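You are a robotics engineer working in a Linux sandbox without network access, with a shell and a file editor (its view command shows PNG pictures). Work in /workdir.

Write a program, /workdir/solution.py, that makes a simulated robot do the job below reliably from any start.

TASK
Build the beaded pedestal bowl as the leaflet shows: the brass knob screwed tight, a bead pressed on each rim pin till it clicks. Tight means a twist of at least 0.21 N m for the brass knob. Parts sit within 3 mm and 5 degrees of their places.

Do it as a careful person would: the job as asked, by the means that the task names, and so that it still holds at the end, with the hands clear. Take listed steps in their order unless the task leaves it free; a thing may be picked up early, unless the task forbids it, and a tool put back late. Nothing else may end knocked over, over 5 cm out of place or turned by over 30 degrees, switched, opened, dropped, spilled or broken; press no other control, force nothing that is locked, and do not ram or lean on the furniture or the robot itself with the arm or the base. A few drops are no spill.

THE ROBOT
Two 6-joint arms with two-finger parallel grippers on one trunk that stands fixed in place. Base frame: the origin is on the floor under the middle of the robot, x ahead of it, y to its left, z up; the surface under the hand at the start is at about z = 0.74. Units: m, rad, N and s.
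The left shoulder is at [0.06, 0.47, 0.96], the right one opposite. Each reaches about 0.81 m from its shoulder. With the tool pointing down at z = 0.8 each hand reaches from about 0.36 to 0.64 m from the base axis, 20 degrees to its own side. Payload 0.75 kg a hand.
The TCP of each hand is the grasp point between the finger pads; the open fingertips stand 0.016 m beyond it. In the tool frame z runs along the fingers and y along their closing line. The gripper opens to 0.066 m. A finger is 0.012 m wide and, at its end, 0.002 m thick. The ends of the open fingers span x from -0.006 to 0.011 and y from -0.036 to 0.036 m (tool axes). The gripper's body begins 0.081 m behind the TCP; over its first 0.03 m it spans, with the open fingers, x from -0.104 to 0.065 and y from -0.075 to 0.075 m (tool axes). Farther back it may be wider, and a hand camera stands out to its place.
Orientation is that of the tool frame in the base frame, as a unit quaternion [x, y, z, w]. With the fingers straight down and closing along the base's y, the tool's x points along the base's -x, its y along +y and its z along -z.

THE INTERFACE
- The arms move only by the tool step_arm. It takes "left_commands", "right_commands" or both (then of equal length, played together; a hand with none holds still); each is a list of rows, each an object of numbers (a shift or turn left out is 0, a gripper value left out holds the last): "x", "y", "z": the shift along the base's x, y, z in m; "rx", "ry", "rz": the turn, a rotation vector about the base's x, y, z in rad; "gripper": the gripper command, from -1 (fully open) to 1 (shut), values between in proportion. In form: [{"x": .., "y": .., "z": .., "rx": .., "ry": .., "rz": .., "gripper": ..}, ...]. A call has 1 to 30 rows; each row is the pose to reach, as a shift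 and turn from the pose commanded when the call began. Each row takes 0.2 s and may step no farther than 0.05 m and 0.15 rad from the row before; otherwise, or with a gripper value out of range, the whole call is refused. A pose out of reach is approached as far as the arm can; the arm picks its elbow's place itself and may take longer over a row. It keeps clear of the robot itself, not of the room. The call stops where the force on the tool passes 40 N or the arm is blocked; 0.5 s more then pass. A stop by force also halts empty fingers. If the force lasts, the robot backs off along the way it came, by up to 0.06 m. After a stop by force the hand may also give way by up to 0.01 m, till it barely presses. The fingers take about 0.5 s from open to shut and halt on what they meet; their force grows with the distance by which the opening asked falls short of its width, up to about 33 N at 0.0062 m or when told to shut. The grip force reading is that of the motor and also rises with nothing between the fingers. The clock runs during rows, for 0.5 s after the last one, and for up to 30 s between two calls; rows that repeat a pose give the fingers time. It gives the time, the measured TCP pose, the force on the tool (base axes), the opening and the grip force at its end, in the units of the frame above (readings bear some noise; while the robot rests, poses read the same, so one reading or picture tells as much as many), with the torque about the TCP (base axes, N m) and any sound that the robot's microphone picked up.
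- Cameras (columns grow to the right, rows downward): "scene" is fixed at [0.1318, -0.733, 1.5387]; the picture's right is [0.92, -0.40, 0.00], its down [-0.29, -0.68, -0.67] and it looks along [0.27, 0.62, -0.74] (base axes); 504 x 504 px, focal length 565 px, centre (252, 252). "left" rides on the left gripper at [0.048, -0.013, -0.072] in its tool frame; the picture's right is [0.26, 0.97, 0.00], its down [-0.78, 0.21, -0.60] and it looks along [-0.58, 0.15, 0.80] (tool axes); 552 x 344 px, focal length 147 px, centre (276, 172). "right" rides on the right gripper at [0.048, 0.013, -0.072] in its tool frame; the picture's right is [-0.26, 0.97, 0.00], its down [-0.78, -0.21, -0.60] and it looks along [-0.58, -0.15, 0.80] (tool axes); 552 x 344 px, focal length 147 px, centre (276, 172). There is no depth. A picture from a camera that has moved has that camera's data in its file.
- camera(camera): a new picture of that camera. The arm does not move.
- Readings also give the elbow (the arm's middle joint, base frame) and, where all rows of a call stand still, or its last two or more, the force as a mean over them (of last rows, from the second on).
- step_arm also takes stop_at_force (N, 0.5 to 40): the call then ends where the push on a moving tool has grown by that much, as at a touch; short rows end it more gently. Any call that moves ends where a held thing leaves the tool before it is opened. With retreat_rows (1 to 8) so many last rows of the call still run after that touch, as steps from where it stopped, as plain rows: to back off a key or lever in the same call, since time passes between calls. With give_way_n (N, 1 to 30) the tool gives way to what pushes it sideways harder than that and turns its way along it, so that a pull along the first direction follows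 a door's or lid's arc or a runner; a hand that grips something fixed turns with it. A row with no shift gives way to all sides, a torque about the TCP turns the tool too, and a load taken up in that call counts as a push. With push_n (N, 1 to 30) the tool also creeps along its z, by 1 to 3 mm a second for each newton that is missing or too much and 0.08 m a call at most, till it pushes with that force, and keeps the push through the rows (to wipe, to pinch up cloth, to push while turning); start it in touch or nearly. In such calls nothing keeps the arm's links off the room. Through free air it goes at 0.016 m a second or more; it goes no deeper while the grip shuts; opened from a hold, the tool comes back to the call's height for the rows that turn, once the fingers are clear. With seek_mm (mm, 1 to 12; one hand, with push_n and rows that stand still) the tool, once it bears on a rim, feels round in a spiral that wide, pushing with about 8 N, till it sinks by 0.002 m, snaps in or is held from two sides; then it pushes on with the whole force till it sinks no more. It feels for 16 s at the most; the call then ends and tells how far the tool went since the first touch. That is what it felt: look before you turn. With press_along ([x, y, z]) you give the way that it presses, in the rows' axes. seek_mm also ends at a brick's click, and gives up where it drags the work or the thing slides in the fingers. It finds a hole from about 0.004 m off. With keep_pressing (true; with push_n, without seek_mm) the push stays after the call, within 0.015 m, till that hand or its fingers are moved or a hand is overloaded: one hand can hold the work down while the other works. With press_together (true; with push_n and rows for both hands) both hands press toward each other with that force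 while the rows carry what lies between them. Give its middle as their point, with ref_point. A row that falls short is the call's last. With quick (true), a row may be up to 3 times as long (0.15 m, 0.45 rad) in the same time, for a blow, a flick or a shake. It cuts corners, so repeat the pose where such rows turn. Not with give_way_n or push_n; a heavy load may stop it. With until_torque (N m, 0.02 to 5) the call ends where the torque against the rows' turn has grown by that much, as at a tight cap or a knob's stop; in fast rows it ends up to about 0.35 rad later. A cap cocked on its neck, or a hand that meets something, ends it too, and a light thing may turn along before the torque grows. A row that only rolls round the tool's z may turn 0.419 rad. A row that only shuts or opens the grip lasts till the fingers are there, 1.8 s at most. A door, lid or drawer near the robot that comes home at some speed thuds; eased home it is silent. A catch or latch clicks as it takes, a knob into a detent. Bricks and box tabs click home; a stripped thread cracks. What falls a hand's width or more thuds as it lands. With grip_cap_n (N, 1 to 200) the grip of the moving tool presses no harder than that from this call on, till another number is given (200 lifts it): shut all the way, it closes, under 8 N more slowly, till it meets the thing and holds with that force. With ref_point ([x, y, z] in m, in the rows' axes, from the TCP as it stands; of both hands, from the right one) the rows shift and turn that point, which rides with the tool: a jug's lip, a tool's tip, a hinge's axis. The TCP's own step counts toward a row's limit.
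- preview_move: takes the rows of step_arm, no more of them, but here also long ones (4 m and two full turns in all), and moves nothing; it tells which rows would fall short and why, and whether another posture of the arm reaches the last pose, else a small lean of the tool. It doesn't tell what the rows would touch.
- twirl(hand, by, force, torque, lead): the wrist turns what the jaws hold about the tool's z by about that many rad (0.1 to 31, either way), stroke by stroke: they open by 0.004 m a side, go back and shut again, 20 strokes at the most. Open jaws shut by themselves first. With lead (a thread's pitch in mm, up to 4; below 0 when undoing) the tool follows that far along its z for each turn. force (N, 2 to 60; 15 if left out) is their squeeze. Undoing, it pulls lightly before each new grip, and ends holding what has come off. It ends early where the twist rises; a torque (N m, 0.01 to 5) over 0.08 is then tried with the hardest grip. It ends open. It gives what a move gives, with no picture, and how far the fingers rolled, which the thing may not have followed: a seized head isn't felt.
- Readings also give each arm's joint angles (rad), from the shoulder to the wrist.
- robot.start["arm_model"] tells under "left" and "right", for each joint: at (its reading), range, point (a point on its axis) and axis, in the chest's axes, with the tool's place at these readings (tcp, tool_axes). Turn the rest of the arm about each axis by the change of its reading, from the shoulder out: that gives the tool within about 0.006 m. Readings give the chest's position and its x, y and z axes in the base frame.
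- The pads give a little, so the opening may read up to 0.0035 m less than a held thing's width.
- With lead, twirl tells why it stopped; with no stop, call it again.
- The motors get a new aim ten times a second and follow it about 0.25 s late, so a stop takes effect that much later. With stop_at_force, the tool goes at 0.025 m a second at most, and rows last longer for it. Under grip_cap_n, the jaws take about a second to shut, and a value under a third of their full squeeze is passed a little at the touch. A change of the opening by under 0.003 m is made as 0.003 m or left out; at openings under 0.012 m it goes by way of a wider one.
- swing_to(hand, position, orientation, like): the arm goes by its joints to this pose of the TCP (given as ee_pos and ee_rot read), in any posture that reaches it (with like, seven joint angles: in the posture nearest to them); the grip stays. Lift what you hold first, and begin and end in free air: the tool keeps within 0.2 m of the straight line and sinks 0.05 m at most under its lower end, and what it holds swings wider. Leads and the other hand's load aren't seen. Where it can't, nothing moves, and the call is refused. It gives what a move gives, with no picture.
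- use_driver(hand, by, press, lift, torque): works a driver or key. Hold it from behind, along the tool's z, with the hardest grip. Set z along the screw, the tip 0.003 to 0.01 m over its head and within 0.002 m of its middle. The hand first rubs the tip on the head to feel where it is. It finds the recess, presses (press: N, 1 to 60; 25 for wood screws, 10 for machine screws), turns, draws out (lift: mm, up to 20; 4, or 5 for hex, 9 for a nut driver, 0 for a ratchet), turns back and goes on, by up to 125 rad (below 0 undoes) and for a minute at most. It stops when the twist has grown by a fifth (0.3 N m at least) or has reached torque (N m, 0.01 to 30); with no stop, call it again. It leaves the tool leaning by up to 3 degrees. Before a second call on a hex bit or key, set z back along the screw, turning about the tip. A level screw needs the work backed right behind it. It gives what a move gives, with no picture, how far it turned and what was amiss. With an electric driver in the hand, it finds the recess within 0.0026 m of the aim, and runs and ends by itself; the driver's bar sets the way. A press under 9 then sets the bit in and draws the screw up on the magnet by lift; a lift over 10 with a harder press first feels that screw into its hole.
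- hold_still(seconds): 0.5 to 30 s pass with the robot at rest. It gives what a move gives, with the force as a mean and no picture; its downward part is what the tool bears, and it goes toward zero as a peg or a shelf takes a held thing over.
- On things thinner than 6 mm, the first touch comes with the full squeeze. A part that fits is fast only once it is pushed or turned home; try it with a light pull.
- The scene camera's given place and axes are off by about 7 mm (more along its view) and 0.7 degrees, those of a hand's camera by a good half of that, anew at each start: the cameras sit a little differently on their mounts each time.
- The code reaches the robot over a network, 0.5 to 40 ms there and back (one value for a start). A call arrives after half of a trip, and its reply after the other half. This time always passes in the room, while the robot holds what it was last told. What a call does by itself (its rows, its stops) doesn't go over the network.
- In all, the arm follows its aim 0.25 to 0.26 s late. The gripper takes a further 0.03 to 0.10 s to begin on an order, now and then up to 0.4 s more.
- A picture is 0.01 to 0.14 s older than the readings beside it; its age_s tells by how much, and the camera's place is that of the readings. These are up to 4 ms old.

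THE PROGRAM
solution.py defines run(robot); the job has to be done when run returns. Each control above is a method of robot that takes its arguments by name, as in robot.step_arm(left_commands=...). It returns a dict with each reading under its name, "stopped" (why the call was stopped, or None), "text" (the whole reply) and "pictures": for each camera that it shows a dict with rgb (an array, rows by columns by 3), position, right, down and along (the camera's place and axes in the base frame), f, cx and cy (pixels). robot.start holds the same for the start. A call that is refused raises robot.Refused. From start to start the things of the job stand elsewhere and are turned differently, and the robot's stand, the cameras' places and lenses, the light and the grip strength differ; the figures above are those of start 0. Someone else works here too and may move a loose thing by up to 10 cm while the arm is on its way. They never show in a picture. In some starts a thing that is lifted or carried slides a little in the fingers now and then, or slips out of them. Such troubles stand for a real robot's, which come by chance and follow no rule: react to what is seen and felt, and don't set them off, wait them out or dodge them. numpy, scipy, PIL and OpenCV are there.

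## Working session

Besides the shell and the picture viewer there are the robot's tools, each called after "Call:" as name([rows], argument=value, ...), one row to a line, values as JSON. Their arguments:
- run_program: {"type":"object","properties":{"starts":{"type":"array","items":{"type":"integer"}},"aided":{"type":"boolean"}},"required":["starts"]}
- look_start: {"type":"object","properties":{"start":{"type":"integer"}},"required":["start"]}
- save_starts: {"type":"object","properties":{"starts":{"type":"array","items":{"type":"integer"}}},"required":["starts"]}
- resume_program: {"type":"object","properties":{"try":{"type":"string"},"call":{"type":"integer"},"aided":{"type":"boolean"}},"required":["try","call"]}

Start 0 reads:
time: 0.0
left_ee_pos: [0.285, -0.0345, 0.9582]
left_ee_rot: [0.003, 1.0, 0.009, -0.004]
left_force: [-0.2, -0.8, -0.1]
left_wrist_torque: [0.01, -0.04, 0.02]
left_gripper_width: 0.0659
left_gripper_force: 0.1
left_joint angles: [1.152, 0.81, 0.0, 0.646, 0.0, 1.703, 1.145]
left_elbow: [0.165, 0.2339, 1.124]
right_ee_pos: [0.3543, -0.419, 0.988]
right_ee_rot: [-0.001, 1.0, -0.002, -0.006]
right_force: [0.4, -0.2, 0.2]
right_wrist_torque: [-0.02, 0.05, 0.0]
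right_gripper_width: 0.0659
right_gripper_force: 0.0
right_joint angles: [0.173, -0.159, 0.0, 1.991, -0.002, 1.321, 0.171]
right_elbow: [0.0709, -0.4679, 1.2659]
chest position: [-0.0002, 0.0, 0.9601]
chest axes: [[1.0, 0.0, 0.0], [0.0, 1.0, 0.0], [0.0, 0.0, 1.0]]
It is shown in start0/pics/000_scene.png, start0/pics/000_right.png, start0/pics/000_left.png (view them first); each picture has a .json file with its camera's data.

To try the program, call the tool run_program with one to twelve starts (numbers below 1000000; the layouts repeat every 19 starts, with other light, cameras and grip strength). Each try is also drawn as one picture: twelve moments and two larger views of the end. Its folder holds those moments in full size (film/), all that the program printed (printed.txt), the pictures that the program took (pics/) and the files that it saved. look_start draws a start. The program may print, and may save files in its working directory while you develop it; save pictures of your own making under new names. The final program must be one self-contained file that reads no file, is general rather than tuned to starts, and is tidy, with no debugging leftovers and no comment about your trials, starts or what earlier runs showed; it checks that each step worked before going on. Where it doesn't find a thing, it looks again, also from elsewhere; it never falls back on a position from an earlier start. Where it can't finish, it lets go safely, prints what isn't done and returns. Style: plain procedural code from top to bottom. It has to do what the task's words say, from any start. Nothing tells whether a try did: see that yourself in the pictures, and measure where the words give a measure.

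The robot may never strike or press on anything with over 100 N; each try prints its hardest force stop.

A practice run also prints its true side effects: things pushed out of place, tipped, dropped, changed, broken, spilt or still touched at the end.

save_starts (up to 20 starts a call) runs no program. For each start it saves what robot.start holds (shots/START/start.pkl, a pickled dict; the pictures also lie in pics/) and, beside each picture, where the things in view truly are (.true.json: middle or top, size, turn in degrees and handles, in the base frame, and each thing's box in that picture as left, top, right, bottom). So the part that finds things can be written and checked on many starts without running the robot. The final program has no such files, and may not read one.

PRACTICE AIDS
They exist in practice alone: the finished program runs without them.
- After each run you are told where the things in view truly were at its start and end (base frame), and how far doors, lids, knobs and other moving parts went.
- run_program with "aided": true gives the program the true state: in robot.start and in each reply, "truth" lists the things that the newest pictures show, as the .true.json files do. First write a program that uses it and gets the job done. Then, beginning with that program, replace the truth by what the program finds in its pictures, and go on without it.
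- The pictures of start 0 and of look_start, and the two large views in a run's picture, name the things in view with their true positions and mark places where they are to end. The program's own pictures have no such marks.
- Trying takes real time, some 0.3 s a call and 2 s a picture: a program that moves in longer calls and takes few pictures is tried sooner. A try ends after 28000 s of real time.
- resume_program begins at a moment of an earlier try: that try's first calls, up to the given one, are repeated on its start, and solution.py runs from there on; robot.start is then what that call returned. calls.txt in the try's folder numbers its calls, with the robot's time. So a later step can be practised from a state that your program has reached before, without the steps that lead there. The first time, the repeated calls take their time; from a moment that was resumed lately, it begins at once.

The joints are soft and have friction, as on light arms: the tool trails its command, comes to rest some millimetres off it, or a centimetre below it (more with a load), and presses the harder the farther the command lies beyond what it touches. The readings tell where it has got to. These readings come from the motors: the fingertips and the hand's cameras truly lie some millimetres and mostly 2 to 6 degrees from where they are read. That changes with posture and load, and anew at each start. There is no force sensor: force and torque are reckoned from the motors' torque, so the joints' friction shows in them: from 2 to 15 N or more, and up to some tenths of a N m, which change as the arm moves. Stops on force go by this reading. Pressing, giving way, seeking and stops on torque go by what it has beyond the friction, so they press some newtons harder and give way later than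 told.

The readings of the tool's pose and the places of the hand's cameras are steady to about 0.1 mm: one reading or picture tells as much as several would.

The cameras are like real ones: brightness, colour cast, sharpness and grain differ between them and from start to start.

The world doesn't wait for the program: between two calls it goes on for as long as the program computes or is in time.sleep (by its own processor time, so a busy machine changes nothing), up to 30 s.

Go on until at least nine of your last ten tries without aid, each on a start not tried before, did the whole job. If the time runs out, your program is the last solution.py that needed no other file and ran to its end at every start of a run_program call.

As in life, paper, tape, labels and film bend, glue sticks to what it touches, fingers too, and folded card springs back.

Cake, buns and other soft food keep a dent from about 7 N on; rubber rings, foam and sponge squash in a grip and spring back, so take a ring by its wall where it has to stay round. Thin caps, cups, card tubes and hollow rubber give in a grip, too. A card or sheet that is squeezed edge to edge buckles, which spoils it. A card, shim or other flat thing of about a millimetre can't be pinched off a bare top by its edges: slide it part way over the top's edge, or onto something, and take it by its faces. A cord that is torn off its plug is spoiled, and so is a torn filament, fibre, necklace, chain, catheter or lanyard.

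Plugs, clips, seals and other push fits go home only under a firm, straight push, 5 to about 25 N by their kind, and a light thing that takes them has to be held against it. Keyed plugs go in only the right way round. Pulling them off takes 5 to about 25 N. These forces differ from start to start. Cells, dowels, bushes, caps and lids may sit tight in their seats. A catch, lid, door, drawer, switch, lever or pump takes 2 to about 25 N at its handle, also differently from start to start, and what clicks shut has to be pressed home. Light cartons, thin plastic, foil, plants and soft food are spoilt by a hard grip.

```bash
cd /workdir; ls -laR . | head -50; cat start0/pics/*.json; nproc; free -g; python3 -c "import cv2, scipy, numpy; print(cv2.__version__, scipy.__version__, numpy.__version__)"
```

```text
.:
total 16
drwxr-xr-x  4 agent agent 4096 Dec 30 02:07 .
drwxr-xr-x 22 root  root  4096 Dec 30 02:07 ..
drwxr-xr-x  2 agent agent 4096 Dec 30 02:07 pics
drwxr-xr-x  3 agent agent 4096 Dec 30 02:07 start0

./pics:
total 8
drwxr-xr-x 2 agent agent 4096 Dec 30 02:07 .
drwxr-xr-x 4 agent agent 4096 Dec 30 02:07 ..

./start0:
total 12
drwxr-xr-x 3 agent agent 4096 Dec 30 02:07 .
drwxr-xr-x 4 agent agent 4096 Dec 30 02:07 ..
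drwxr-xr-x 2 agent agent 4096 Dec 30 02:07 pics

./start0/pics:
total 1024
drwxr-xr-x 2 agent agent   4096 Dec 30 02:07 .
drwxr-xr-x 3 agent agent   4096 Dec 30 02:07 ..
-rw-r--r-- 1 agent agent    198 Jan  1  1970 000_left.json
-rw-r--r-- 1 agent agent 319243 Jan  1  1970 000_left.png
-rw-r--r-- 1 agent agent    199 Jan  1  1970 000_right.json
-rw-r--r-- 1 agent agent 254384 Jan  1  1970 000_right.png
-rw-r--r-- 1 agent agent    197 Jan  1  1970 000_scene.json
-rw-r--r-- 1 agent agent 447109 Jan  1  1970 000_scene.png
{"position": [0.2377, -0.0488, 1.0308], "right": [-0.2502, 0.968, 0.0182], "down": [0.7816, 0.1909, 0.5938], "along": [0.5714, 0.1628, -0.8044], "f": 147.1, "cx": 276.0, "cy": 172.0, "age_s": 0.033}{"position": [0.3067, -0.4059, 1.0609], "right": [0.2552, 0.9669, -0.007], "down": [0.7833, -0.2025, 0.5876], "along": [0.5668, -0.1555, -0.809], "f": 147.1, "cx": 276.0, "cy": 172.0, "age_s": 0.036}{"position": [0.1318, -0.733, 1.5387], "right": [0.9183, -0.3959, 0.0], "down": [-0.2939, -0.6815, -0.6702], "along": [0.2653, 0.6154, -0.7422], "f": 564.8, "cx": 252.0, "cy": 252.0, "age_s": 0.12}2
               total        used        free      shared  buff/cache   available
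Mem:               3           0           3           0           0           3
Swap:              0           0           0
4.12.0 1.16.1 2.3.5
```

View /workdir/start0/pics/000_scene.png

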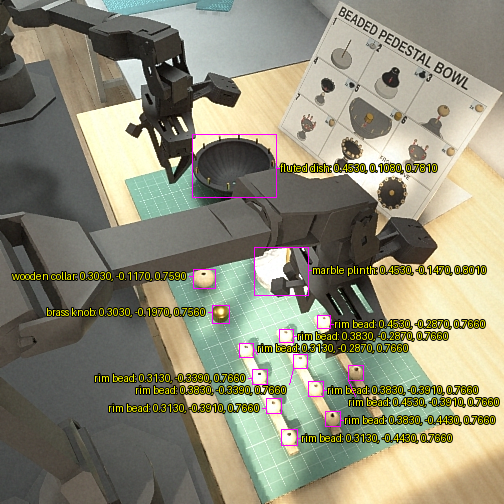

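View /workdir/start0/pics/000_right.png

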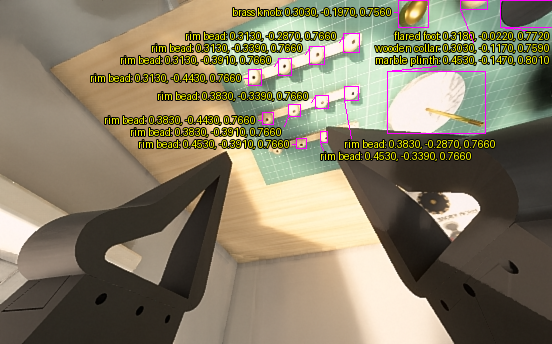

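View /workdir/start0/pics/000_left.png

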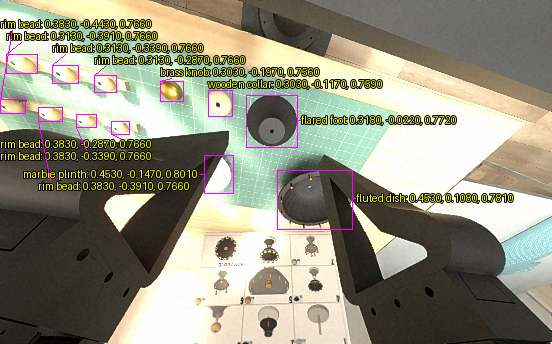

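Call:
save_starts(starts=[0,1,2,3,4,5,6,7,8,9,10,11,12,13,14,15,16,17,18])

```text
shots/0: start.pkl, pics/000_scene.true.json, pics/000_right.true.json, pics/000_left.true.json
shots/1: start.pkl, pics/000_scene.true.json, pics/000_right.true.json, pics/000_left.true.json
shots/2: start.pkl, pics/000_scene.true.json, pics/000_right.true.json, pics/000_left.true.json
shots/3: start.pkl, pics/000_scene.true.json, pics/000_right.true.json, pics/000_left.true.json
shots/4: start.pkl, pics/000_scene.true.json, pics/000_right.true.json, pics/000_left.true.json
shots/5: start.pkl, pics/000_scene.true.json, pics/000_right.true.json, pics/000_left.true.json
shots/6: start.pkl, pics/000_scene.true.json, pics/000_right.true.json, pics/000_left.true.json
shots/7: start.pkl, pics/000_scene.true.json, pics/000_right.true.json, pics/000_left.true.json
shots/8: start.pkl, pics/000_scene.true.json, pics/000_right.true.json, pics/000_left.true.json
shots/9: start.pkl, pics/000_scene.true.json, pics/000_right.true.json, pics/000_left.true.json
shots/10: start.pkl, pics/000_scene.true.json, pics/000_right.true.json, pics/000_left.true.json
shots/11: start.pkl, pics/000_scene.true.json, pics/000_right.true.json, pics/000_left.true.json
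shots/12: start.pkl, pics/000_scene.true.json, pics/000_right.true.json, pics/000_left.true.json
shots/13: start.pkl, pics/000_scene.true.json, pics/000_right.true.json, pics/000_left.true.json
shots/14: start.pkl, pics/000_scene.true.json, pics/000_right.true.json, pics/000_left.true.json
shots/15: start.pkl, pics/000_scene.true.json, pics/000_right.true.json, pics/000_left.true.json
shots/16: start.pkl, pics/000_scene.true.json, pics/000_right.true.json, pics/000_left.true.json
shots/17: start.pkl, pics/000_scene.true.json, pics/000_right.true.json, pics/000_left.true.json
shots/18: start.pkl, pics/000_scene.true.json, pics/000_right.true.json, pics/000_left.true.json
```

```bash
cd /workdir; ls -la shots/0 shots/0/pics; cat shots/0/pics/000_scene.true.json; echo; python3 -c "
import pickle
s=pickle.load(open('shots/0/start.pkl','rb'))
for k,v in s.items():
    if k=='pictures':
        for c,p in v.items():
            print(c,{a:(b.shape if hasattr(b,'shape') and b.ndim>1 else b) for a,b in p.items()})
    else: print(k,v)
"
```

```text
shots/0:
total 1876
drwxr-xr-x  3 agent agent    4096 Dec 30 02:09 .
drwxr-xr-x 21 agent agent    4096 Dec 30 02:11 ..
drwxr-xr-x  2 agent agent    4096 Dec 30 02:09 pics
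-rw-r--r--  1 agent agent 1906067 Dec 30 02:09 start.pkl

shots/0/pics:
total 1016
drwxr-xr-x 2 agent agent   4096 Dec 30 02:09 .
drwxr-xr-x 3 agent agent   4096 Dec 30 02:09 ..
-rw-r--r-- 1 agent agent    198 Jan  1  1970 000_left.json
-rw-r--r-- 1 agent agent 316491 Jan  1  1970 000_left.png
-rw-r--r-- 1 agent agent   2623 Jan  1  1970 000_left.true.json
-rw-r--r-- 1 agent agent    199 Jan  1  1970 000_right.json
-rw-r--r-- 1 agent agent 243323 Jan  1  1970 000_right.png
-rw-r--r-- 1 agent agent   2683 Jan  1  1970 000_right.true.json
-rw-r--r-- 1 agent agent    197 Jan  1  1970 000_scene.json
-rw-r--r-- 1 agent agent 441365 Jan  1  1970 000_scene.png
-rw-r--r-- 1 agent agent   2704 Jan  1  1970 000_scene.true.json
{"time_s": 0.0, "things": [{"name": "marble plinth", "centre": [0.453, -0.147, 0.801], "size": [0.12, 0.12, 0.111], "yaw": -90.0, "tilt": 0, "foot_top_z": [0.746, 0.857], "box": [254, 247, 308, 295]}, {"name": "flared foot", "centre": [0.318, -0.022, 0.772], "size": [0.098, 0.098, 0.052], "yaw": -90.0, "tilt": 0, "foot_top_z": [0.746, 0.798]}, {"name": "wooden collar", "centre": [0.303, -0.117, 0.759], "size": [0.04, 0.04, 0.026], "yaw": -90.0, "tilt": 0, "foot_top_z": [0.746, 0.772], "box": [193, 269, 215, 288]}, {"name": "fluted dish", "centre": [0.453, 0.108, 0.781], "size": [0.17, 0.17, 0.071], "yaw": -90.0, "tilt": 0, "foot_top_z": [0.746, 0.817], "box": [192, 134, 276, 197]}, {"name": "brass knob", "centre": [0.303, -0.197, 0.756], "size": [0.028, 0.028, 0.02], "yaw": -90.0, "tilt": 0, "foot_top_z": [0.746, 0.766], "box": [212, 305, 229, 323]}, {"name": "rim bead", "centre": [0.313, -0.287, 0.766], "size": [0.022, 0.022, 0.02], "yaw": -90.0, "tilt": 0, "foot_top_z": [0.756, 0.776], "box": [239, 343, 253, 357]}, {"name": "rim bead", "centre": [0.313, -0.339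, 0.766], "size": [0.022, 0.022, 0.02], "yaw": -90.0, "tilt": 0, "foot_top_z": [0.756, 0.776], "box": [252, 369, 267, 384]}, {"name": "rim bead", "centre": [0.313, -0.391, 0.766], "size": [0.022, 0.022, 0.02], "yaw": -90.0, "tilt": 0, "foot_top_z": [0.756, 0.776], "box": [266, 398, 281, 413]}, {"name": "rim bead", "centre": [0.313, -0.443, 0.766], "size": [0.022, 0.022, 0.02], "yaw": -90.0, "tilt": 0, "foot_top_z": [0.756, 0.776], "box": [281, 429, 297, 445]}, {"name": "rim bead", "centre": [0.383, -0.287, 0.766], "size": [0.022, 0.022, 0.02], "yaw": -90.0, "tilt": 0, "foot_top_z": [0.756, 0.776], "box": [279, 329, 293, 342]}, {"name": "rim bead", "centre": [0.383, -0.339, 0.766], "size": [0.022, 0.022, 0.02], "yaw": -90.0, "tilt": 0, "foot_top_z": [0.756, 0.776], "box": [293, 354, 307, 368]}, {"name": "rim bead", "centre": [0.383, -0.391, 0.766], "size": [0.022, 0.022, 0.02], "yaw": -90.0, "tilt": 0, "foot_top_z": [0.756, 0.776], "box": [308, 381, 323, 396]}, {"name": "rim bead", "centre": [0.383, -0.443, 0.766], "size": [0.022, 0.022, 0.02], "yaw": -90.0, "tilt": 0, "foot_top_z": [0.756, 0.776], "box": [325, 411, 340, 426]}, {"name": "rim bead", "centre": [0.453, -0.287, 0.766], "size": [0.022, 0.022, 0.02], "yaw": -90.0, "tilt": 0, "foot_top_z": [0.756, 0.776], "box": [317, 315, 330, 328]}, {"name": "rim bead", "centre": [0.453, -0.339, 0.766], "size": [0.022, 0.022, 0.02], "yaw": -90.0, "tilt": 0, "foot_top_z": [0.756, 0.776]}, {"name": "rim bead", "centre": [0.453, -0.391, 0.766], "size": [0.022, 0.022, 0.02], "yaw": -90.0, "tilt": 0, "foot_top_z": [0.756, 0.776], "box": [348, 365, 363, 380]}]}
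stopped None
text time: 0.0
left_ee_pos: [0.285, -0.0345, 0.9582]
left_ee_rot: [0.003, 1.0, 0.009, -0.004]
left_force: [-0.2, -0.8, -0.1]
left_wrist_torque: [0.01, -0.04, 0.02]
left_gripper_width: 0.0659
left_gripper_force: 0.1
left_joint angles: [1.152, 0.81, 0.0, 0.646, 0.0, 1.703, 1.145]
left_elbow: [0.165, 0.2339, 1.124]
right_ee_pos: [0.3543, -0.419, 0.988]
right_ee_rot: [-0.001, 1.0, -0.002, -0.006]
right_force: [0.4, -0.2, 0.2]
right_wrist_torque: [-0.02, 0.05, 0.0]
right_gripper_width: 0.0659
right_gripper_force: 0.0
right_joint angles: [0.173, -0.159, 0.0, 1.991, -0.002, 1.321, 0.171]
right_elbow: [0.0709, -0.4679, 1.2659]
chest position: [-0.0002, 0.0, 0.9601]
chest axes: [[1.0, 0.0, 0.0], [0.0, 1.0, 0.0], [0.0, 0.0, 1.0]]
time 0.0
left_ee_pos [0.285, -0.0345, 0.9582]
left_ee_rot [0.003, 1.0, 0.009, -0.004]
left_force [-0.2, -0.8, -0.1]
left_wrist_torque [0.01, -0.04, 0.02]
left_gripper_width 0.0659
left_gripper_force 0.1
left_joint angles [1.152, 0.81, 0.0, 0.646, 0.0, 1.703, 1.145]
left_elbow [0.165, 0.2339, 1.124]
right_ee_pos [0.3543, -0.419, 0.988]
right_ee_rot [-0.001, 1.0, -0.002, -0.006]
right_force [0.4, -0.2, 0.2]
right_wrist_torque [-0.02, 0.05, 0.0]
right_gripper_width 0.0659
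right_gripper_force 0.0
right_joint angles [0.173, -0.159, 0.0, 1.991, -0.002, 1.321, 0.171]
right_elbow [0.0709, -0.4679, 1.2659]
chest position [-0.0002, 0.0, 0.9601]
chest axes [[1.0, 0.0, 0.0], [0.0, 1.0, 0.0], [0.0, 0.0, 1.0]]
scene {'position': array([ 0.1318, -0.733 ,  1.5387]), 'right': array([ 0.9183, -0.3959,  0.    ]), 'down': array([-0.2939, -0.6815, -0.6702]), 'along': array([ 0.2653,  0.6154, -0.7422]), 'f': 564.8, 'cx': 252.0, 'cy': 252.0, 'age_s': 0.12, 'rgb': (504, 504, 3)}
right {'position': array([ 0.3067, -0.4059,  1.0609]), 'right': array([ 0.2552,  0.9669, -0.007 ]), 'down': array([ 0.7833, -0.2025,  0.5876]), 'along': array([ 0.5668, -0.1555, -0.809 ]), 'f': 147.1, 'cx': 276.0, 'cy': 172.0, 'age_s': 0.036, 'rgb': (344, 552, 3)}
left {'position': array([ 0.2377, -0.0488,  1.0308]), 'right': array([-0.2502,  0.968 ,  0.0182]), 'down': array([0.7816, 0.1909, 0.5938]), 'along': array([ 0.5714,  0.1628, -0.8044]), 'f': 147.1, 'cx': 276.0, 'cy': 172.0, 'age_s': 0.033, 'rgb': (344, 552, 3)}
arm_model {'left': {'at': [1.15122, 0.81036, 0.0, 0.64664, 0.0, 1.70414, 1.14563], 'range': [[-3.05433, 3.05433], [-1.81514, 1.22173], [0.0, 0.0], [0.03491, 3.10669], [-3.05433, 3.05433], [-1.8326, 2.19911], [-3.05433, 3.05433]], 'point': [[0.06, 0.47, -0.0481], [0.06, 0.47, 0.0], [0.06, 0.47, 0.0], [0.1653, 0.234, 0.1636], [0.2462, 0.0525, 0.1863], [0.2867, -0.0382, 0.1977], [0.2858, -0.0363, 0.093]], 'axis': [[0.0, 0.0, -1.0], [0.9133, 0.4073, 0.0], [0.0, 0.0, 0.0], [0.9133, 0.4073, 0.0], [-0.4047, 0.9074, -0.1136], [0.9133, 0.4073, 0.0], [0.0079, -0.0179, 0.9998]], 'slides': [False, False, False, False, False, False, False], 'tcp': [0.2851, -0.0346, -0.002], 'tool_axes': [[-1.0, 0.0048, 0.0072], [0.0049, 0.9998, 0.0178], [-0.0071, 0.0179, -0.9998]]}, 'right': {'at':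 [0.17279, -0.15848, 0.0, 1.99125, -0.00087, 1.32174, 0.17034], 'range': [[-3.05433, 3.05433], [-1.81514, 1.22173], [0.0, 0.0], [0.03491, 3.10669], [-3.05433, 3.05433], [-1.8326, 2.19911], [-3.05433, 3.05433]], 'point': [[0.06, -0.47, -0.048], [0.06, -0.47, 0.0], [0.06, -0.47, 0.0], [0.0713, -0.468, 0.3056], [0.2616, -0.4348, 0.2538], [0.3567, -0.4182, 0.228], [0.3554, -0.4185, 0.1232]], 'axis': [[0.0, 0.0, 1.0], [-0.172, 0.9851, 0.0], [0.0, 0.0, 0.0], [-0.172, 0.9851, 0.0], [0.9515, 0.1661, -0.2589], [-0.1722, 0.9851, -0.0009], [-0.0126, -0.0031, -0.9999]], 'slides': [False, False, False, False, False, False, False], 'tcp': [0.3543, -0.4188, 0.0282], 'tool_axes': [[-0.9999, -0.0019, 0.0118], [-0.0019, 1.0, -0.0031], [-0.0118, -0.0031, -0.9999]]}}
```

```bash
cd /workdir; python3 -c "
import json
for i in range(19):
    d=json.load(open(f'shots/{i}/pics/000_scene.true.json'))
    th=d['things']
    print(i, len(th))
    for t in th:
        if t['name']!='rim bead': print('   ',t['name'],t['centre'],t['size'],t['yaw'],t['foot_top_z'], 'box' in t)
    b=[t for t in th if t['name']=='rim bead']
    print('    beads',len(b),[t['centre'][:2] for t in b], b[0]['size'], b[0]['foot_top_z'])
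"
python3 -c "
from PIL import Image
ims=[Image.open(f'/workdir/shots/{i}/pics/000_scene.png') for i in range(19)]
for k in range(0,19,6):
    W=Image.new('RGB',(504*3,504*2))
    for j,im in enumerate(ims[k:k+6]): W.paste(im,((j%3)*504,(j//3)*504))
    W.save(f'/workdir/pics/sheet{k}.png')
"
```

```text
0 16
    marble plinth [0.453, -0.147, 0.801] [0.12, 0.12, 0.111] -90.0 [0.746, 0.857] True
    flared foot [0.318, -0.022, 0.772] [0.098, 0.098, 0.052] -90.0 [0.746, 0.798] False
    wooden collar [0.303, -0.117, 0.759] [0.04, 0.04, 0.026] -90.0 [0.746, 0.772] True
    fluted dish [0.453, 0.108, 0.781] [0.17, 0.17, 0.071] -90.0 [0.746, 0.817] True
    brass knob [0.303, -0.197, 0.756] [0.028, 0.028, 0.02] -90.0 [0.746, 0.766] True
    beads 11 [[0.313, -0.287], [0.313, -0.339], [0.313, -0.391], [0.313, -0.443], [0.383, -0.287], [0.383, -0.339], [0.383, -0.391], [0.383, -0.443], [0.453, -0.287], [0.453, -0.339], [0.453, -0.391]] [0.022, 0.022, 0.02] [0.756, 0.776]
1 16
    marble plinth [0.453, -0.147, 0.801] [0.12, 0.12, 0.111] -90.0 [0.746, 0.857] True
    flared foot [0.318, -0.022, 0.772] [0.098, 0.098, 0.052] -90.0 [0.746, 0.798] True
    wooden collar [0.303, -0.117, 0.759] [0.04, 0.04, 0.026] -90.0 [0.746, 0.772] True
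    fluted dish [0.453, 0.108, 0.781] [0.17, 0.17, 0.071] -90.0 [0.746, 0.817] True
    brass knob [0.303, -0.197, 0.756] [0.028, 0.028, 0.02] -90.0 [0.746, 0.766] True
    beads 11 [[0.313, -0.287], [0.313, -0.339], [0.313, -0.391], [0.313, -0.443], [0.383, -0.287], [0.383, -0.339], [0.383, -0.391], [0.383, -0.443], [0.453, -0.287], [0.453, -0.339], [0.453, -0.391]] [0.022, 0.022, 0.02] [0.756, 0.776]
2 16
    marble plinth [0.453, -0.147, 0.801] [0.12, 0.12, 0.111] -90.0 [0.746, 0.857] True
    flared foot [0.318, -0.022, 0.772] [0.098, 0.098, 0.052] -90.0 [0.746, 0.798] True
    wooden collar [0.303, -0.117, 0.759] [0.04, 0.04, 0.026] -90.0 [0.746, 0.772] True
    fluted dish [0.453, 0.108, 0.781] [0.17, 0.17, 0.071] -90.0 [0.746, 0.817] True
    brass knob [0.303, -0.197, 0.756] [0.028, 0.028, 0.02] -90.0 [0.746, 0.766] False
    beads 11 [[0.313, -0.287], [0.313, -0.339], [0.313, -0.391], [0.313, -0.443], [0.383, -0.287], [0.383, -0.339], [0.383, -0.391], [0.383, -0.443], [0.453, -0.287], [0.453, -0.339], [0.453, -0.391]] [0.022, 0.022, 0.02] [0.756, 0.776]
3 16
    marble plinth [0.449, -0.132, 0.801] [0.12, 0.12, 0.111] -88.0 [0.746, 0.857] True
    flared foot [0.31, -0.011, 0.772] [0.098, 0.098, 0.052] -88.0 [0.746, 0.798] True
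    wooden collar [0.298, -0.106, 0.759] [0.04, 0.04, 0.026] -88.0 [0.746, 0.772] True
    fluted dish [0.441, 0.123, 0.781] [0.17, 0.17, 0.071] -88.0 [0.746, 0.817] True
    brass knob [0.3, -0.186, 0.756] [0.028, 0.028, 0.02] -88.0 [0.746, 0.766] True
    beads 11 [[0.313, -0.276], [0.314, -0.328], [0.316, -0.38], [0.317, -0.432], [0.383, -0.274], [0.384, -0.326], [0.386, -0.378], [0.387, -0.43], [0.453, -0.272], [0.454, -0.324], [0.456, -0.376]] [0.022, 0.022, 0.02] [0.756, 0.776]
4 16
    marble plinth [0.453, -0.16, 0.801] [0.12, 0.12, 0.111] -89.0 [0.746, 0.857] True
    flared foot [0.316, -0.037, 0.772] [0.098, 0.098, 0.052] -89.0 [0.746, 0.798] True
    wooden collar [0.303, -0.132, 0.759] [0.04, 0.04, 0.026] -89.0 [0.746, 0.772] False
    fluted dish [0.449, 0.095, 0.781] [0.17, 0.17, 0.071] -89.0 [0.746, 0.817] True
    brass knob [0.304, -0.212, 0.756] [0.028, 0.028, 0.02] -89.0 [0.746, 0.766] False
    beads 11 [[0.315, -0.302], [0.316, -0.354], [0.317, -0.406], [0.318, -0.458], [0.385, -0.301], [0.386, -0.353], [0.387, -0.405], [0.388, -0.457], [0.455, -0.3], [0.456, -0.352], [0.457, -0.404]] [0.022, 0.022, 0.02] [0.756, 0.776]
5 16
    marble plinth [0.453, -0.147, 0.801] [0.12, 0.12, 0.111] -90.0 [0.746, 0.857] True
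    flared foot [0.318, -0.022, 0.772] [0.098, 0.098, 0.052] -90.0 [0.746, 0.798] True
    wooden collar [0.303, -0.117, 0.759] [0.04, 0.04, 0.026] -90.0 [0.746, 0.772] True
    fluted dish [0.453, 0.108, 0.781] [0.17, 0.17, 0.071] -90.0 [0.746, 0.817] True
    brass knob [0.303, -0.197, 0.756] [0.028, 0.028, 0.02] -90.0 [0.746, 0.766] True
    beads 11 [[0.313, -0.287], [0.313, -0.339], [0.313, -0.391], [0.313, -0.443], [0.383, -0.287], [0.383, -0.339], [0.383, -0.391], [0.383, -0.443], [0.453, -0.287], [0.453, -0.339], [0.453, -0.391]] [0.022, 0.022, 0.02] [0.756, 0.776]
6 16
    marble plinth [0.453, -0.147, 0.801] [0.12, 0.12, 0.111] -90.0 [0.746, 0.857] True
    flared foot [0.318, -0.022, 0.772] [0.098, 0.098, 0.052] -90.0 [0.746, 0.798] True
    wooden collar [0.303, -0.117, 0.759] [0.04, 0.04, 0.026] -90.0 [0.746, 0.772] True
    fluted dish [0.453, 0.108, 0.781] [0.17, 0.17, 0.071] -90.0 [0.746, 0.817] True
    brass knob [0.303, -0.197, 0.756] [0.028, 0.028, 0.02] -90.0 [0.746, 0.766] True
    beads 11 [[0.313, -0.287], [0.313, -0.339], [0.313, -0.391], [0.313, -0.443], [0.383, -0.287], [0.383, -0.339], [0.383, -0.391], [0.383, -0.443], [0.453, -0.287], [0.453, -0.339], [0.453, -0.391]] [0.022, 0.022, 0.02] [0.756, 0.776]
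7 16
    marble plinth [0.456, -0.136, 0.801] [0.12, 0.12, 0.111] -90.0 [0.746, 0.857] True
    flared foot [0.321, -0.012, 0.772] [0.098, 0.098, 0.052] -90.0 [0.746, 0.798] True
    wooden collar [0.306, -0.107, 0.759] [0.04, 0.04, 0.026] -90.0 [0.746, 0.772] True
    fluted dish [0.455, 0.119, 0.781] [0.17, 0.17, 0.071] -90.0 [0.746, 0.817] True
    brass knob [0.307, -0.187, 0.756] [0.028, 0.028, 0.02] -90.0 [0.746, 0.766] True
    beads 11 [[0.317, -0.277], [0.317, -0.329], [0.317, -0.381], [0.318, -0.433], [0.387, -0.276], [0.387, -0.328], [0.387, -0.38], [0.388, -0.432], [0.457, -0.276], [0.457, -0.328], [0.457, -0.38]] [0.022, 0.022, 0.02] [0.756, 0.776]
8 16
    marble plinth [0.444, -0.169, 0.801] [0.12, 0.12, 0.111] -87.0 [0.746, 0.857] True
    flared foot [0.303, -0.051, 0.772] [0.098, 0.098, 0.052] -87.0 [0.746, 0.798] True
    wooden collar [0.293, -0.146, 0.759] [0.04, 0.04, 0.026] -87.0 [0.746, 0.772] True
    fluted dish [0.432, 0.086, 0.781] [0.17, 0.17, 0.071] -87.0 [0.746, 0.817] True
    brass knob [0.296, -0.226, 0.756] [0.028, 0.028, 0.02] -87.0 [0.746, 0.766] True
    beads 11 [[0.311, -0.316], [0.313, -0.367], [0.316, -0.419], [0.318, -0.471], [0.381, -0.312], [0.383, -0.364], [0.386, -0.416], [0.388, -0.468], [0.451, -0.309], [0.453, -0.361], [0.456, -0.413]] [0.022, 0.022, 0.02] [0.756, 0.776]
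9 16
    marble plinth [0.453, -0.147, 0.801] [0.12, 0.12, 0.111] -90.0 [0.746, 0.857] True
    flared foot [0.318, -0.022, 0.772] [0.098, 0.098, 0.052] -90.0 [0.746, 0.798] True
    wooden collar [0.303, -0.117, 0.759] [0.04, 0.04, 0.026] -90.0 [0.746, 0.772] False
    fluted dish [0.453, 0.108, 0.781] [0.17, 0.17, 0.071] -90.0 [0.746, 0.817] True
    brass knob [0.303, -0.197, 0.756] [0.028, 0.028, 0.02] -90.0 [0.746, 0.766] False
    beads 11 [[0.313, -0.287], [0.313, -0.339], [0.313, -0.391], [0.313, -0.443], [0.383, -0.287], [0.383, -0.339], [0.383, -0.391], [0.383, -0.443], [0.453, -0.287], [0.453, -0.339], [0.453, -0.391]] [0.022, 0.022, 0.02] [0.756, 0.776]
10 16
    marble plinth [0.453, -0.147, 0.801] [0.12, 0.12, 0.111] -90.0 [0.746, 0.857] True
    flared foot [0.318, -0.022, 0.772] [0.098, 0.098, 0.052] -90.0 [0.746, 0.798] True
    wooden collar [0.303, -0.117, 0.759] [0.04, 0.04, 0.026] -90.0 [0.746, 0.772] True
    fluted dish [0.453, 0.108, 0.781] [0.17, 0.17, 0.071] -90.0 [0.746, 0.817] True
    brass knob [0.303, -0.197, 0.756] [0.028, 0.028, 0.02] -90.0 [0.746, 0.766] True
    beads 11 [[0.313, -0.287], [0.313, -0.339], [0.313, -0.391], [0.313, -0.443], [0.383, -0.287], [0.383, -0.339], [0.383, -0.391], [0.383, -0.443], [0.453, -0.287], [0.453, -0.339], [0.453, -0.391]] [0.022, 0.022, 0.02] [0.756, 0.776]
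11 16
    marble plinth [0.453, -0.147, 0.801] [0.12, 0.12, 0.111] -90.0 [0.746, 0.857] True
    flared foot [0.318, -0.022, 0.772] [0.098, 0.098, 0.052] -90.0 [0.746, 0.798] True
    wooden collar [0.303, -0.117, 0.759] [0.04, 0.04, 0.026] -90.0 [0.746, 0.772] True
    fluted dish [0.453, 0.108, 0.781] [0.17, 0.17, 0.071] -90.0 [0.746, 0.817] True
    brass knob [0.303, -0.197, 0.756] [0.028, 0.028, 0.02] -90.0 [0.746, 0.766] True
    beads 11 [[0.313, -0.287], [0.313, -0.339], [0.313, -0.391], [0.313, -0.443], [0.383, -0.287], [0.383, -0.339], [0.383, -0.391], [0.383, -0.443], [0.453, -0.287], [0.453, -0.339], [0.453, -0.391]] [0.022, 0.022, 0.02] [0.756, 0.776]
12 16
    marble plinth [0.453, -0.147, 0.801] [0.12, 0.12, 0.111] -90.0 [0.746, 0.857] True
    flared foot [0.318, -0.022, 0.772] [0.098, 0.098, 0.052] -90.0 [0.746, 0.798] True
    wooden collar [0.303, -0.117, 0.759] [0.04, 0.04, 0.026] -90.0 [0.746, 0.772] True
    fluted dish [0.453, 0.108, 0.781] [0.17, 0.17, 0.071] -90.0 [0.746, 0.817] True
    brass knob [0.303, -0.197, 0.756] [0.028, 0.028, 0.02] -90.0 [0.746, 0.766] False
    beads 11 [[0.313, -0.287], [0.313, -0.339], [0.313, -0.391], [0.313, -0.443], [0.383, -0.287], [0.383, -0.339], [0.383, -0.391], [0.383, -0.443], [0.453, -0.287], [0.453, -0.339], [0.453, -0.391]] [0.022, 0.022, 0.02] [0.756, 0.776]
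13 16
    marble plinth [0.453, -0.147, 0.801] [0.12, 0.12, 0.111] -90.0 [0.746, 0.857] True
    flared foot [0.318, -0.022, 0.772] [0.098, 0.098, 0.052] -90.0 [0.746, 0.798] True
    wooden collar [0.303, -0.117, 0.759] [0.04, 0.04, 0.026] -90.0 [0.746, 0.772] True
    fluted dish [0.453, 0.108, 0.781] [0.17, 0.17, 0.071] -90.0 [0.746, 0.817] True
    brass knob [0.303, -0.197, 0.756] [0.028, 0.028, 0.02] -90.0 [0.746, 0.766] True
    beads 11 [[0.313, -0.287], [0.313, -0.339], [0.313, -0.391], [0.313, -0.443], [0.383, -0.287], [0.383, -0.339], [0.383, -0.391], [0.383, -0.443], [0.453, -0.287], [0.453, -0.339], [0.453, -0.391]] [0.022, 0.022, 0.02] [0.756, 0.776]
14 16
    marble plinth [0.453, -0.147, 0.801] [0.12, 0.12, 0.111] -90.0 [0.746, 0.857] True
    flared foot [0.318, -0.022, 0.772] [0.098, 0.098, 0.052] -90.0 [0.746, 0.798] True
    wooden collar [0.303, -0.117, 0.759] [0.04, 0.04, 0.026] -90.0 [0.746, 0.772] True
    fluted dish [0.453, 0.108, 0.781] [0.17, 0.17, 0.071] -90.0 [0.746, 0.817] True
    brass knob [0.303, -0.197, 0.756] [0.028, 0.028, 0.02] -90.0 [0.746, 0.766] True
    beads 11 [[0.313, -0.287], [0.313, -0.339], [0.313, -0.391], [0.313, -0.443], [0.383, -0.287], [0.383, -0.339], [0.383, -0.391], [0.383, -0.443], [0.453, -0.287], [0.453, -0.339], [0.453, -0.391]] [0.022, 0.022, 0.02] [0.756, 0.776]
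15 16
    marble plinth [0.455, -0.15, 0.801] [0.12, 0.12, 0.111] -90.0 [0.746, 0.857] True
    flared foot [0.32, -0.025, 0.772] [0.098, 0.098, 0.052] -90.0 [0.746, 0.798] True
    wooden collar [0.305, -0.12, 0.759] [0.04, 0.04, 0.026] -90.0 [0.746, 0.772] True
    fluted dish [0.456, 0.105, 0.781] [0.17, 0.17, 0.071] -90.0 [0.746, 0.817] True
    brass knob [0.305, -0.2, 0.756] [0.028, 0.028, 0.02] -90.0 [0.746, 0.766] True
    beads 11 [[0.314, -0.29], [0.314, -0.342], [0.314, -0.394], [0.313, -0.446], [0.384, -0.29], [0.384, -0.342], [0.384, -0.394], [0.383, -0.446], [0.454, -0.29], [0.454, -0.342], [0.454, -0.394]] [0.022, 0.022, 0.02] [0.756, 0.776]
16 16
    marble plinth [0.457, -0.158, 0.801] [0.12, 0.12, 0.111] -90.0 [0.746, 0.857] True
    flared foot [0.322, -0.032, 0.772] [0.098, 0.098, 0.052] -90.0 [0.746, 0.798] True
    wooden collar [0.307, -0.127, 0.759] [0.04, 0.04, 0.026] -90.0 [0.746, 0.772] True
    fluted dish [0.458, 0.097, 0.781] [0.17, 0.17, 0.071] -90.0 [0.746, 0.817] True
    brass knob [0.307, -0.207, 0.756] [0.028, 0.028, 0.02] -90.0 [0.746, 0.766] True
    beads 11 [[0.316, -0.297], [0.316, -0.349], [0.316, -0.401], [0.315, -0.453], [0.386, -0.297], [0.386, -0.349], [0.386, -0.401], [0.385, -0.453], [0.456, -0.298], [0.456, -0.35], [0.456, -0.402]] [0.022, 0.022, 0.02] [0.756, 0.776]
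17 16
    marble plinth [0.453, -0.147, 0.801] [0.12, 0.12, 0.111] -90.0 [0.746, 0.857] True
    flared foot [0.318, -0.022, 0.772] [0.098, 0.098, 0.052] -90.0 [0.746, 0.798] True
    wooden collar [0.303, -0.117, 0.759] [0.04, 0.04, 0.026] -90.0 [0.746, 0.772] True
    fluted dish [0.453, 0.108, 0.781] [0.17, 0.17, 0.071] -90.0 [0.746, 0.817] True
    brass knob [0.303, -0.197, 0.756] [0.028, 0.028, 0.02] -90.0 [0.746, 0.766] True
    beads 11 [[0.313, -0.287], [0.313, -0.339], [0.313, -0.391], [0.313, -0.443], [0.383, -0.287], [0.383, -0.339], [0.383, -0.391], [0.383, -0.443], [0.453, -0.287], [0.453, -0.339], [0.453, -0.391]] [0.022, 0.022, 0.02] [0.756, 0.776]
18 16
    marble plinth [0.453, -0.147, 0.801] [0.12, 0.12, 0.111] -90.0 [0.746, 0.857] True
    flared foot [0.318, -0.022, 0.772] [0.098, 0.098, 0.052] -90.0 [0.746, 0.798] True
    wooden collar [0.303, -0.117, 0.759] [0.04, 0.04, 0.026] -90.0 [0.746, 0.772] True
    fluted dish [0.453, 0.108, 0.781] [0.17, 0.17, 0.071] -90.0 [0.746, 0.817] True
    brass knob [0.303, -0.197, 0.756] [0.028, 0.028, 0.02] -90.0 [0.746, 0.766] True
    beads 11 [[0.313, -0.287], [0.313, -0.339], [0.313, -0.391], [0.313, -0.443], [0.383, -0.287], [0.383, -0.339], [0.383, -0.391], [0.383, -0.443], [0.453, -0.287], [0.453, -0.339], [0.453, -0.391]] [0.022, 0.022, 0.02] [0.756, 0.776]
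```

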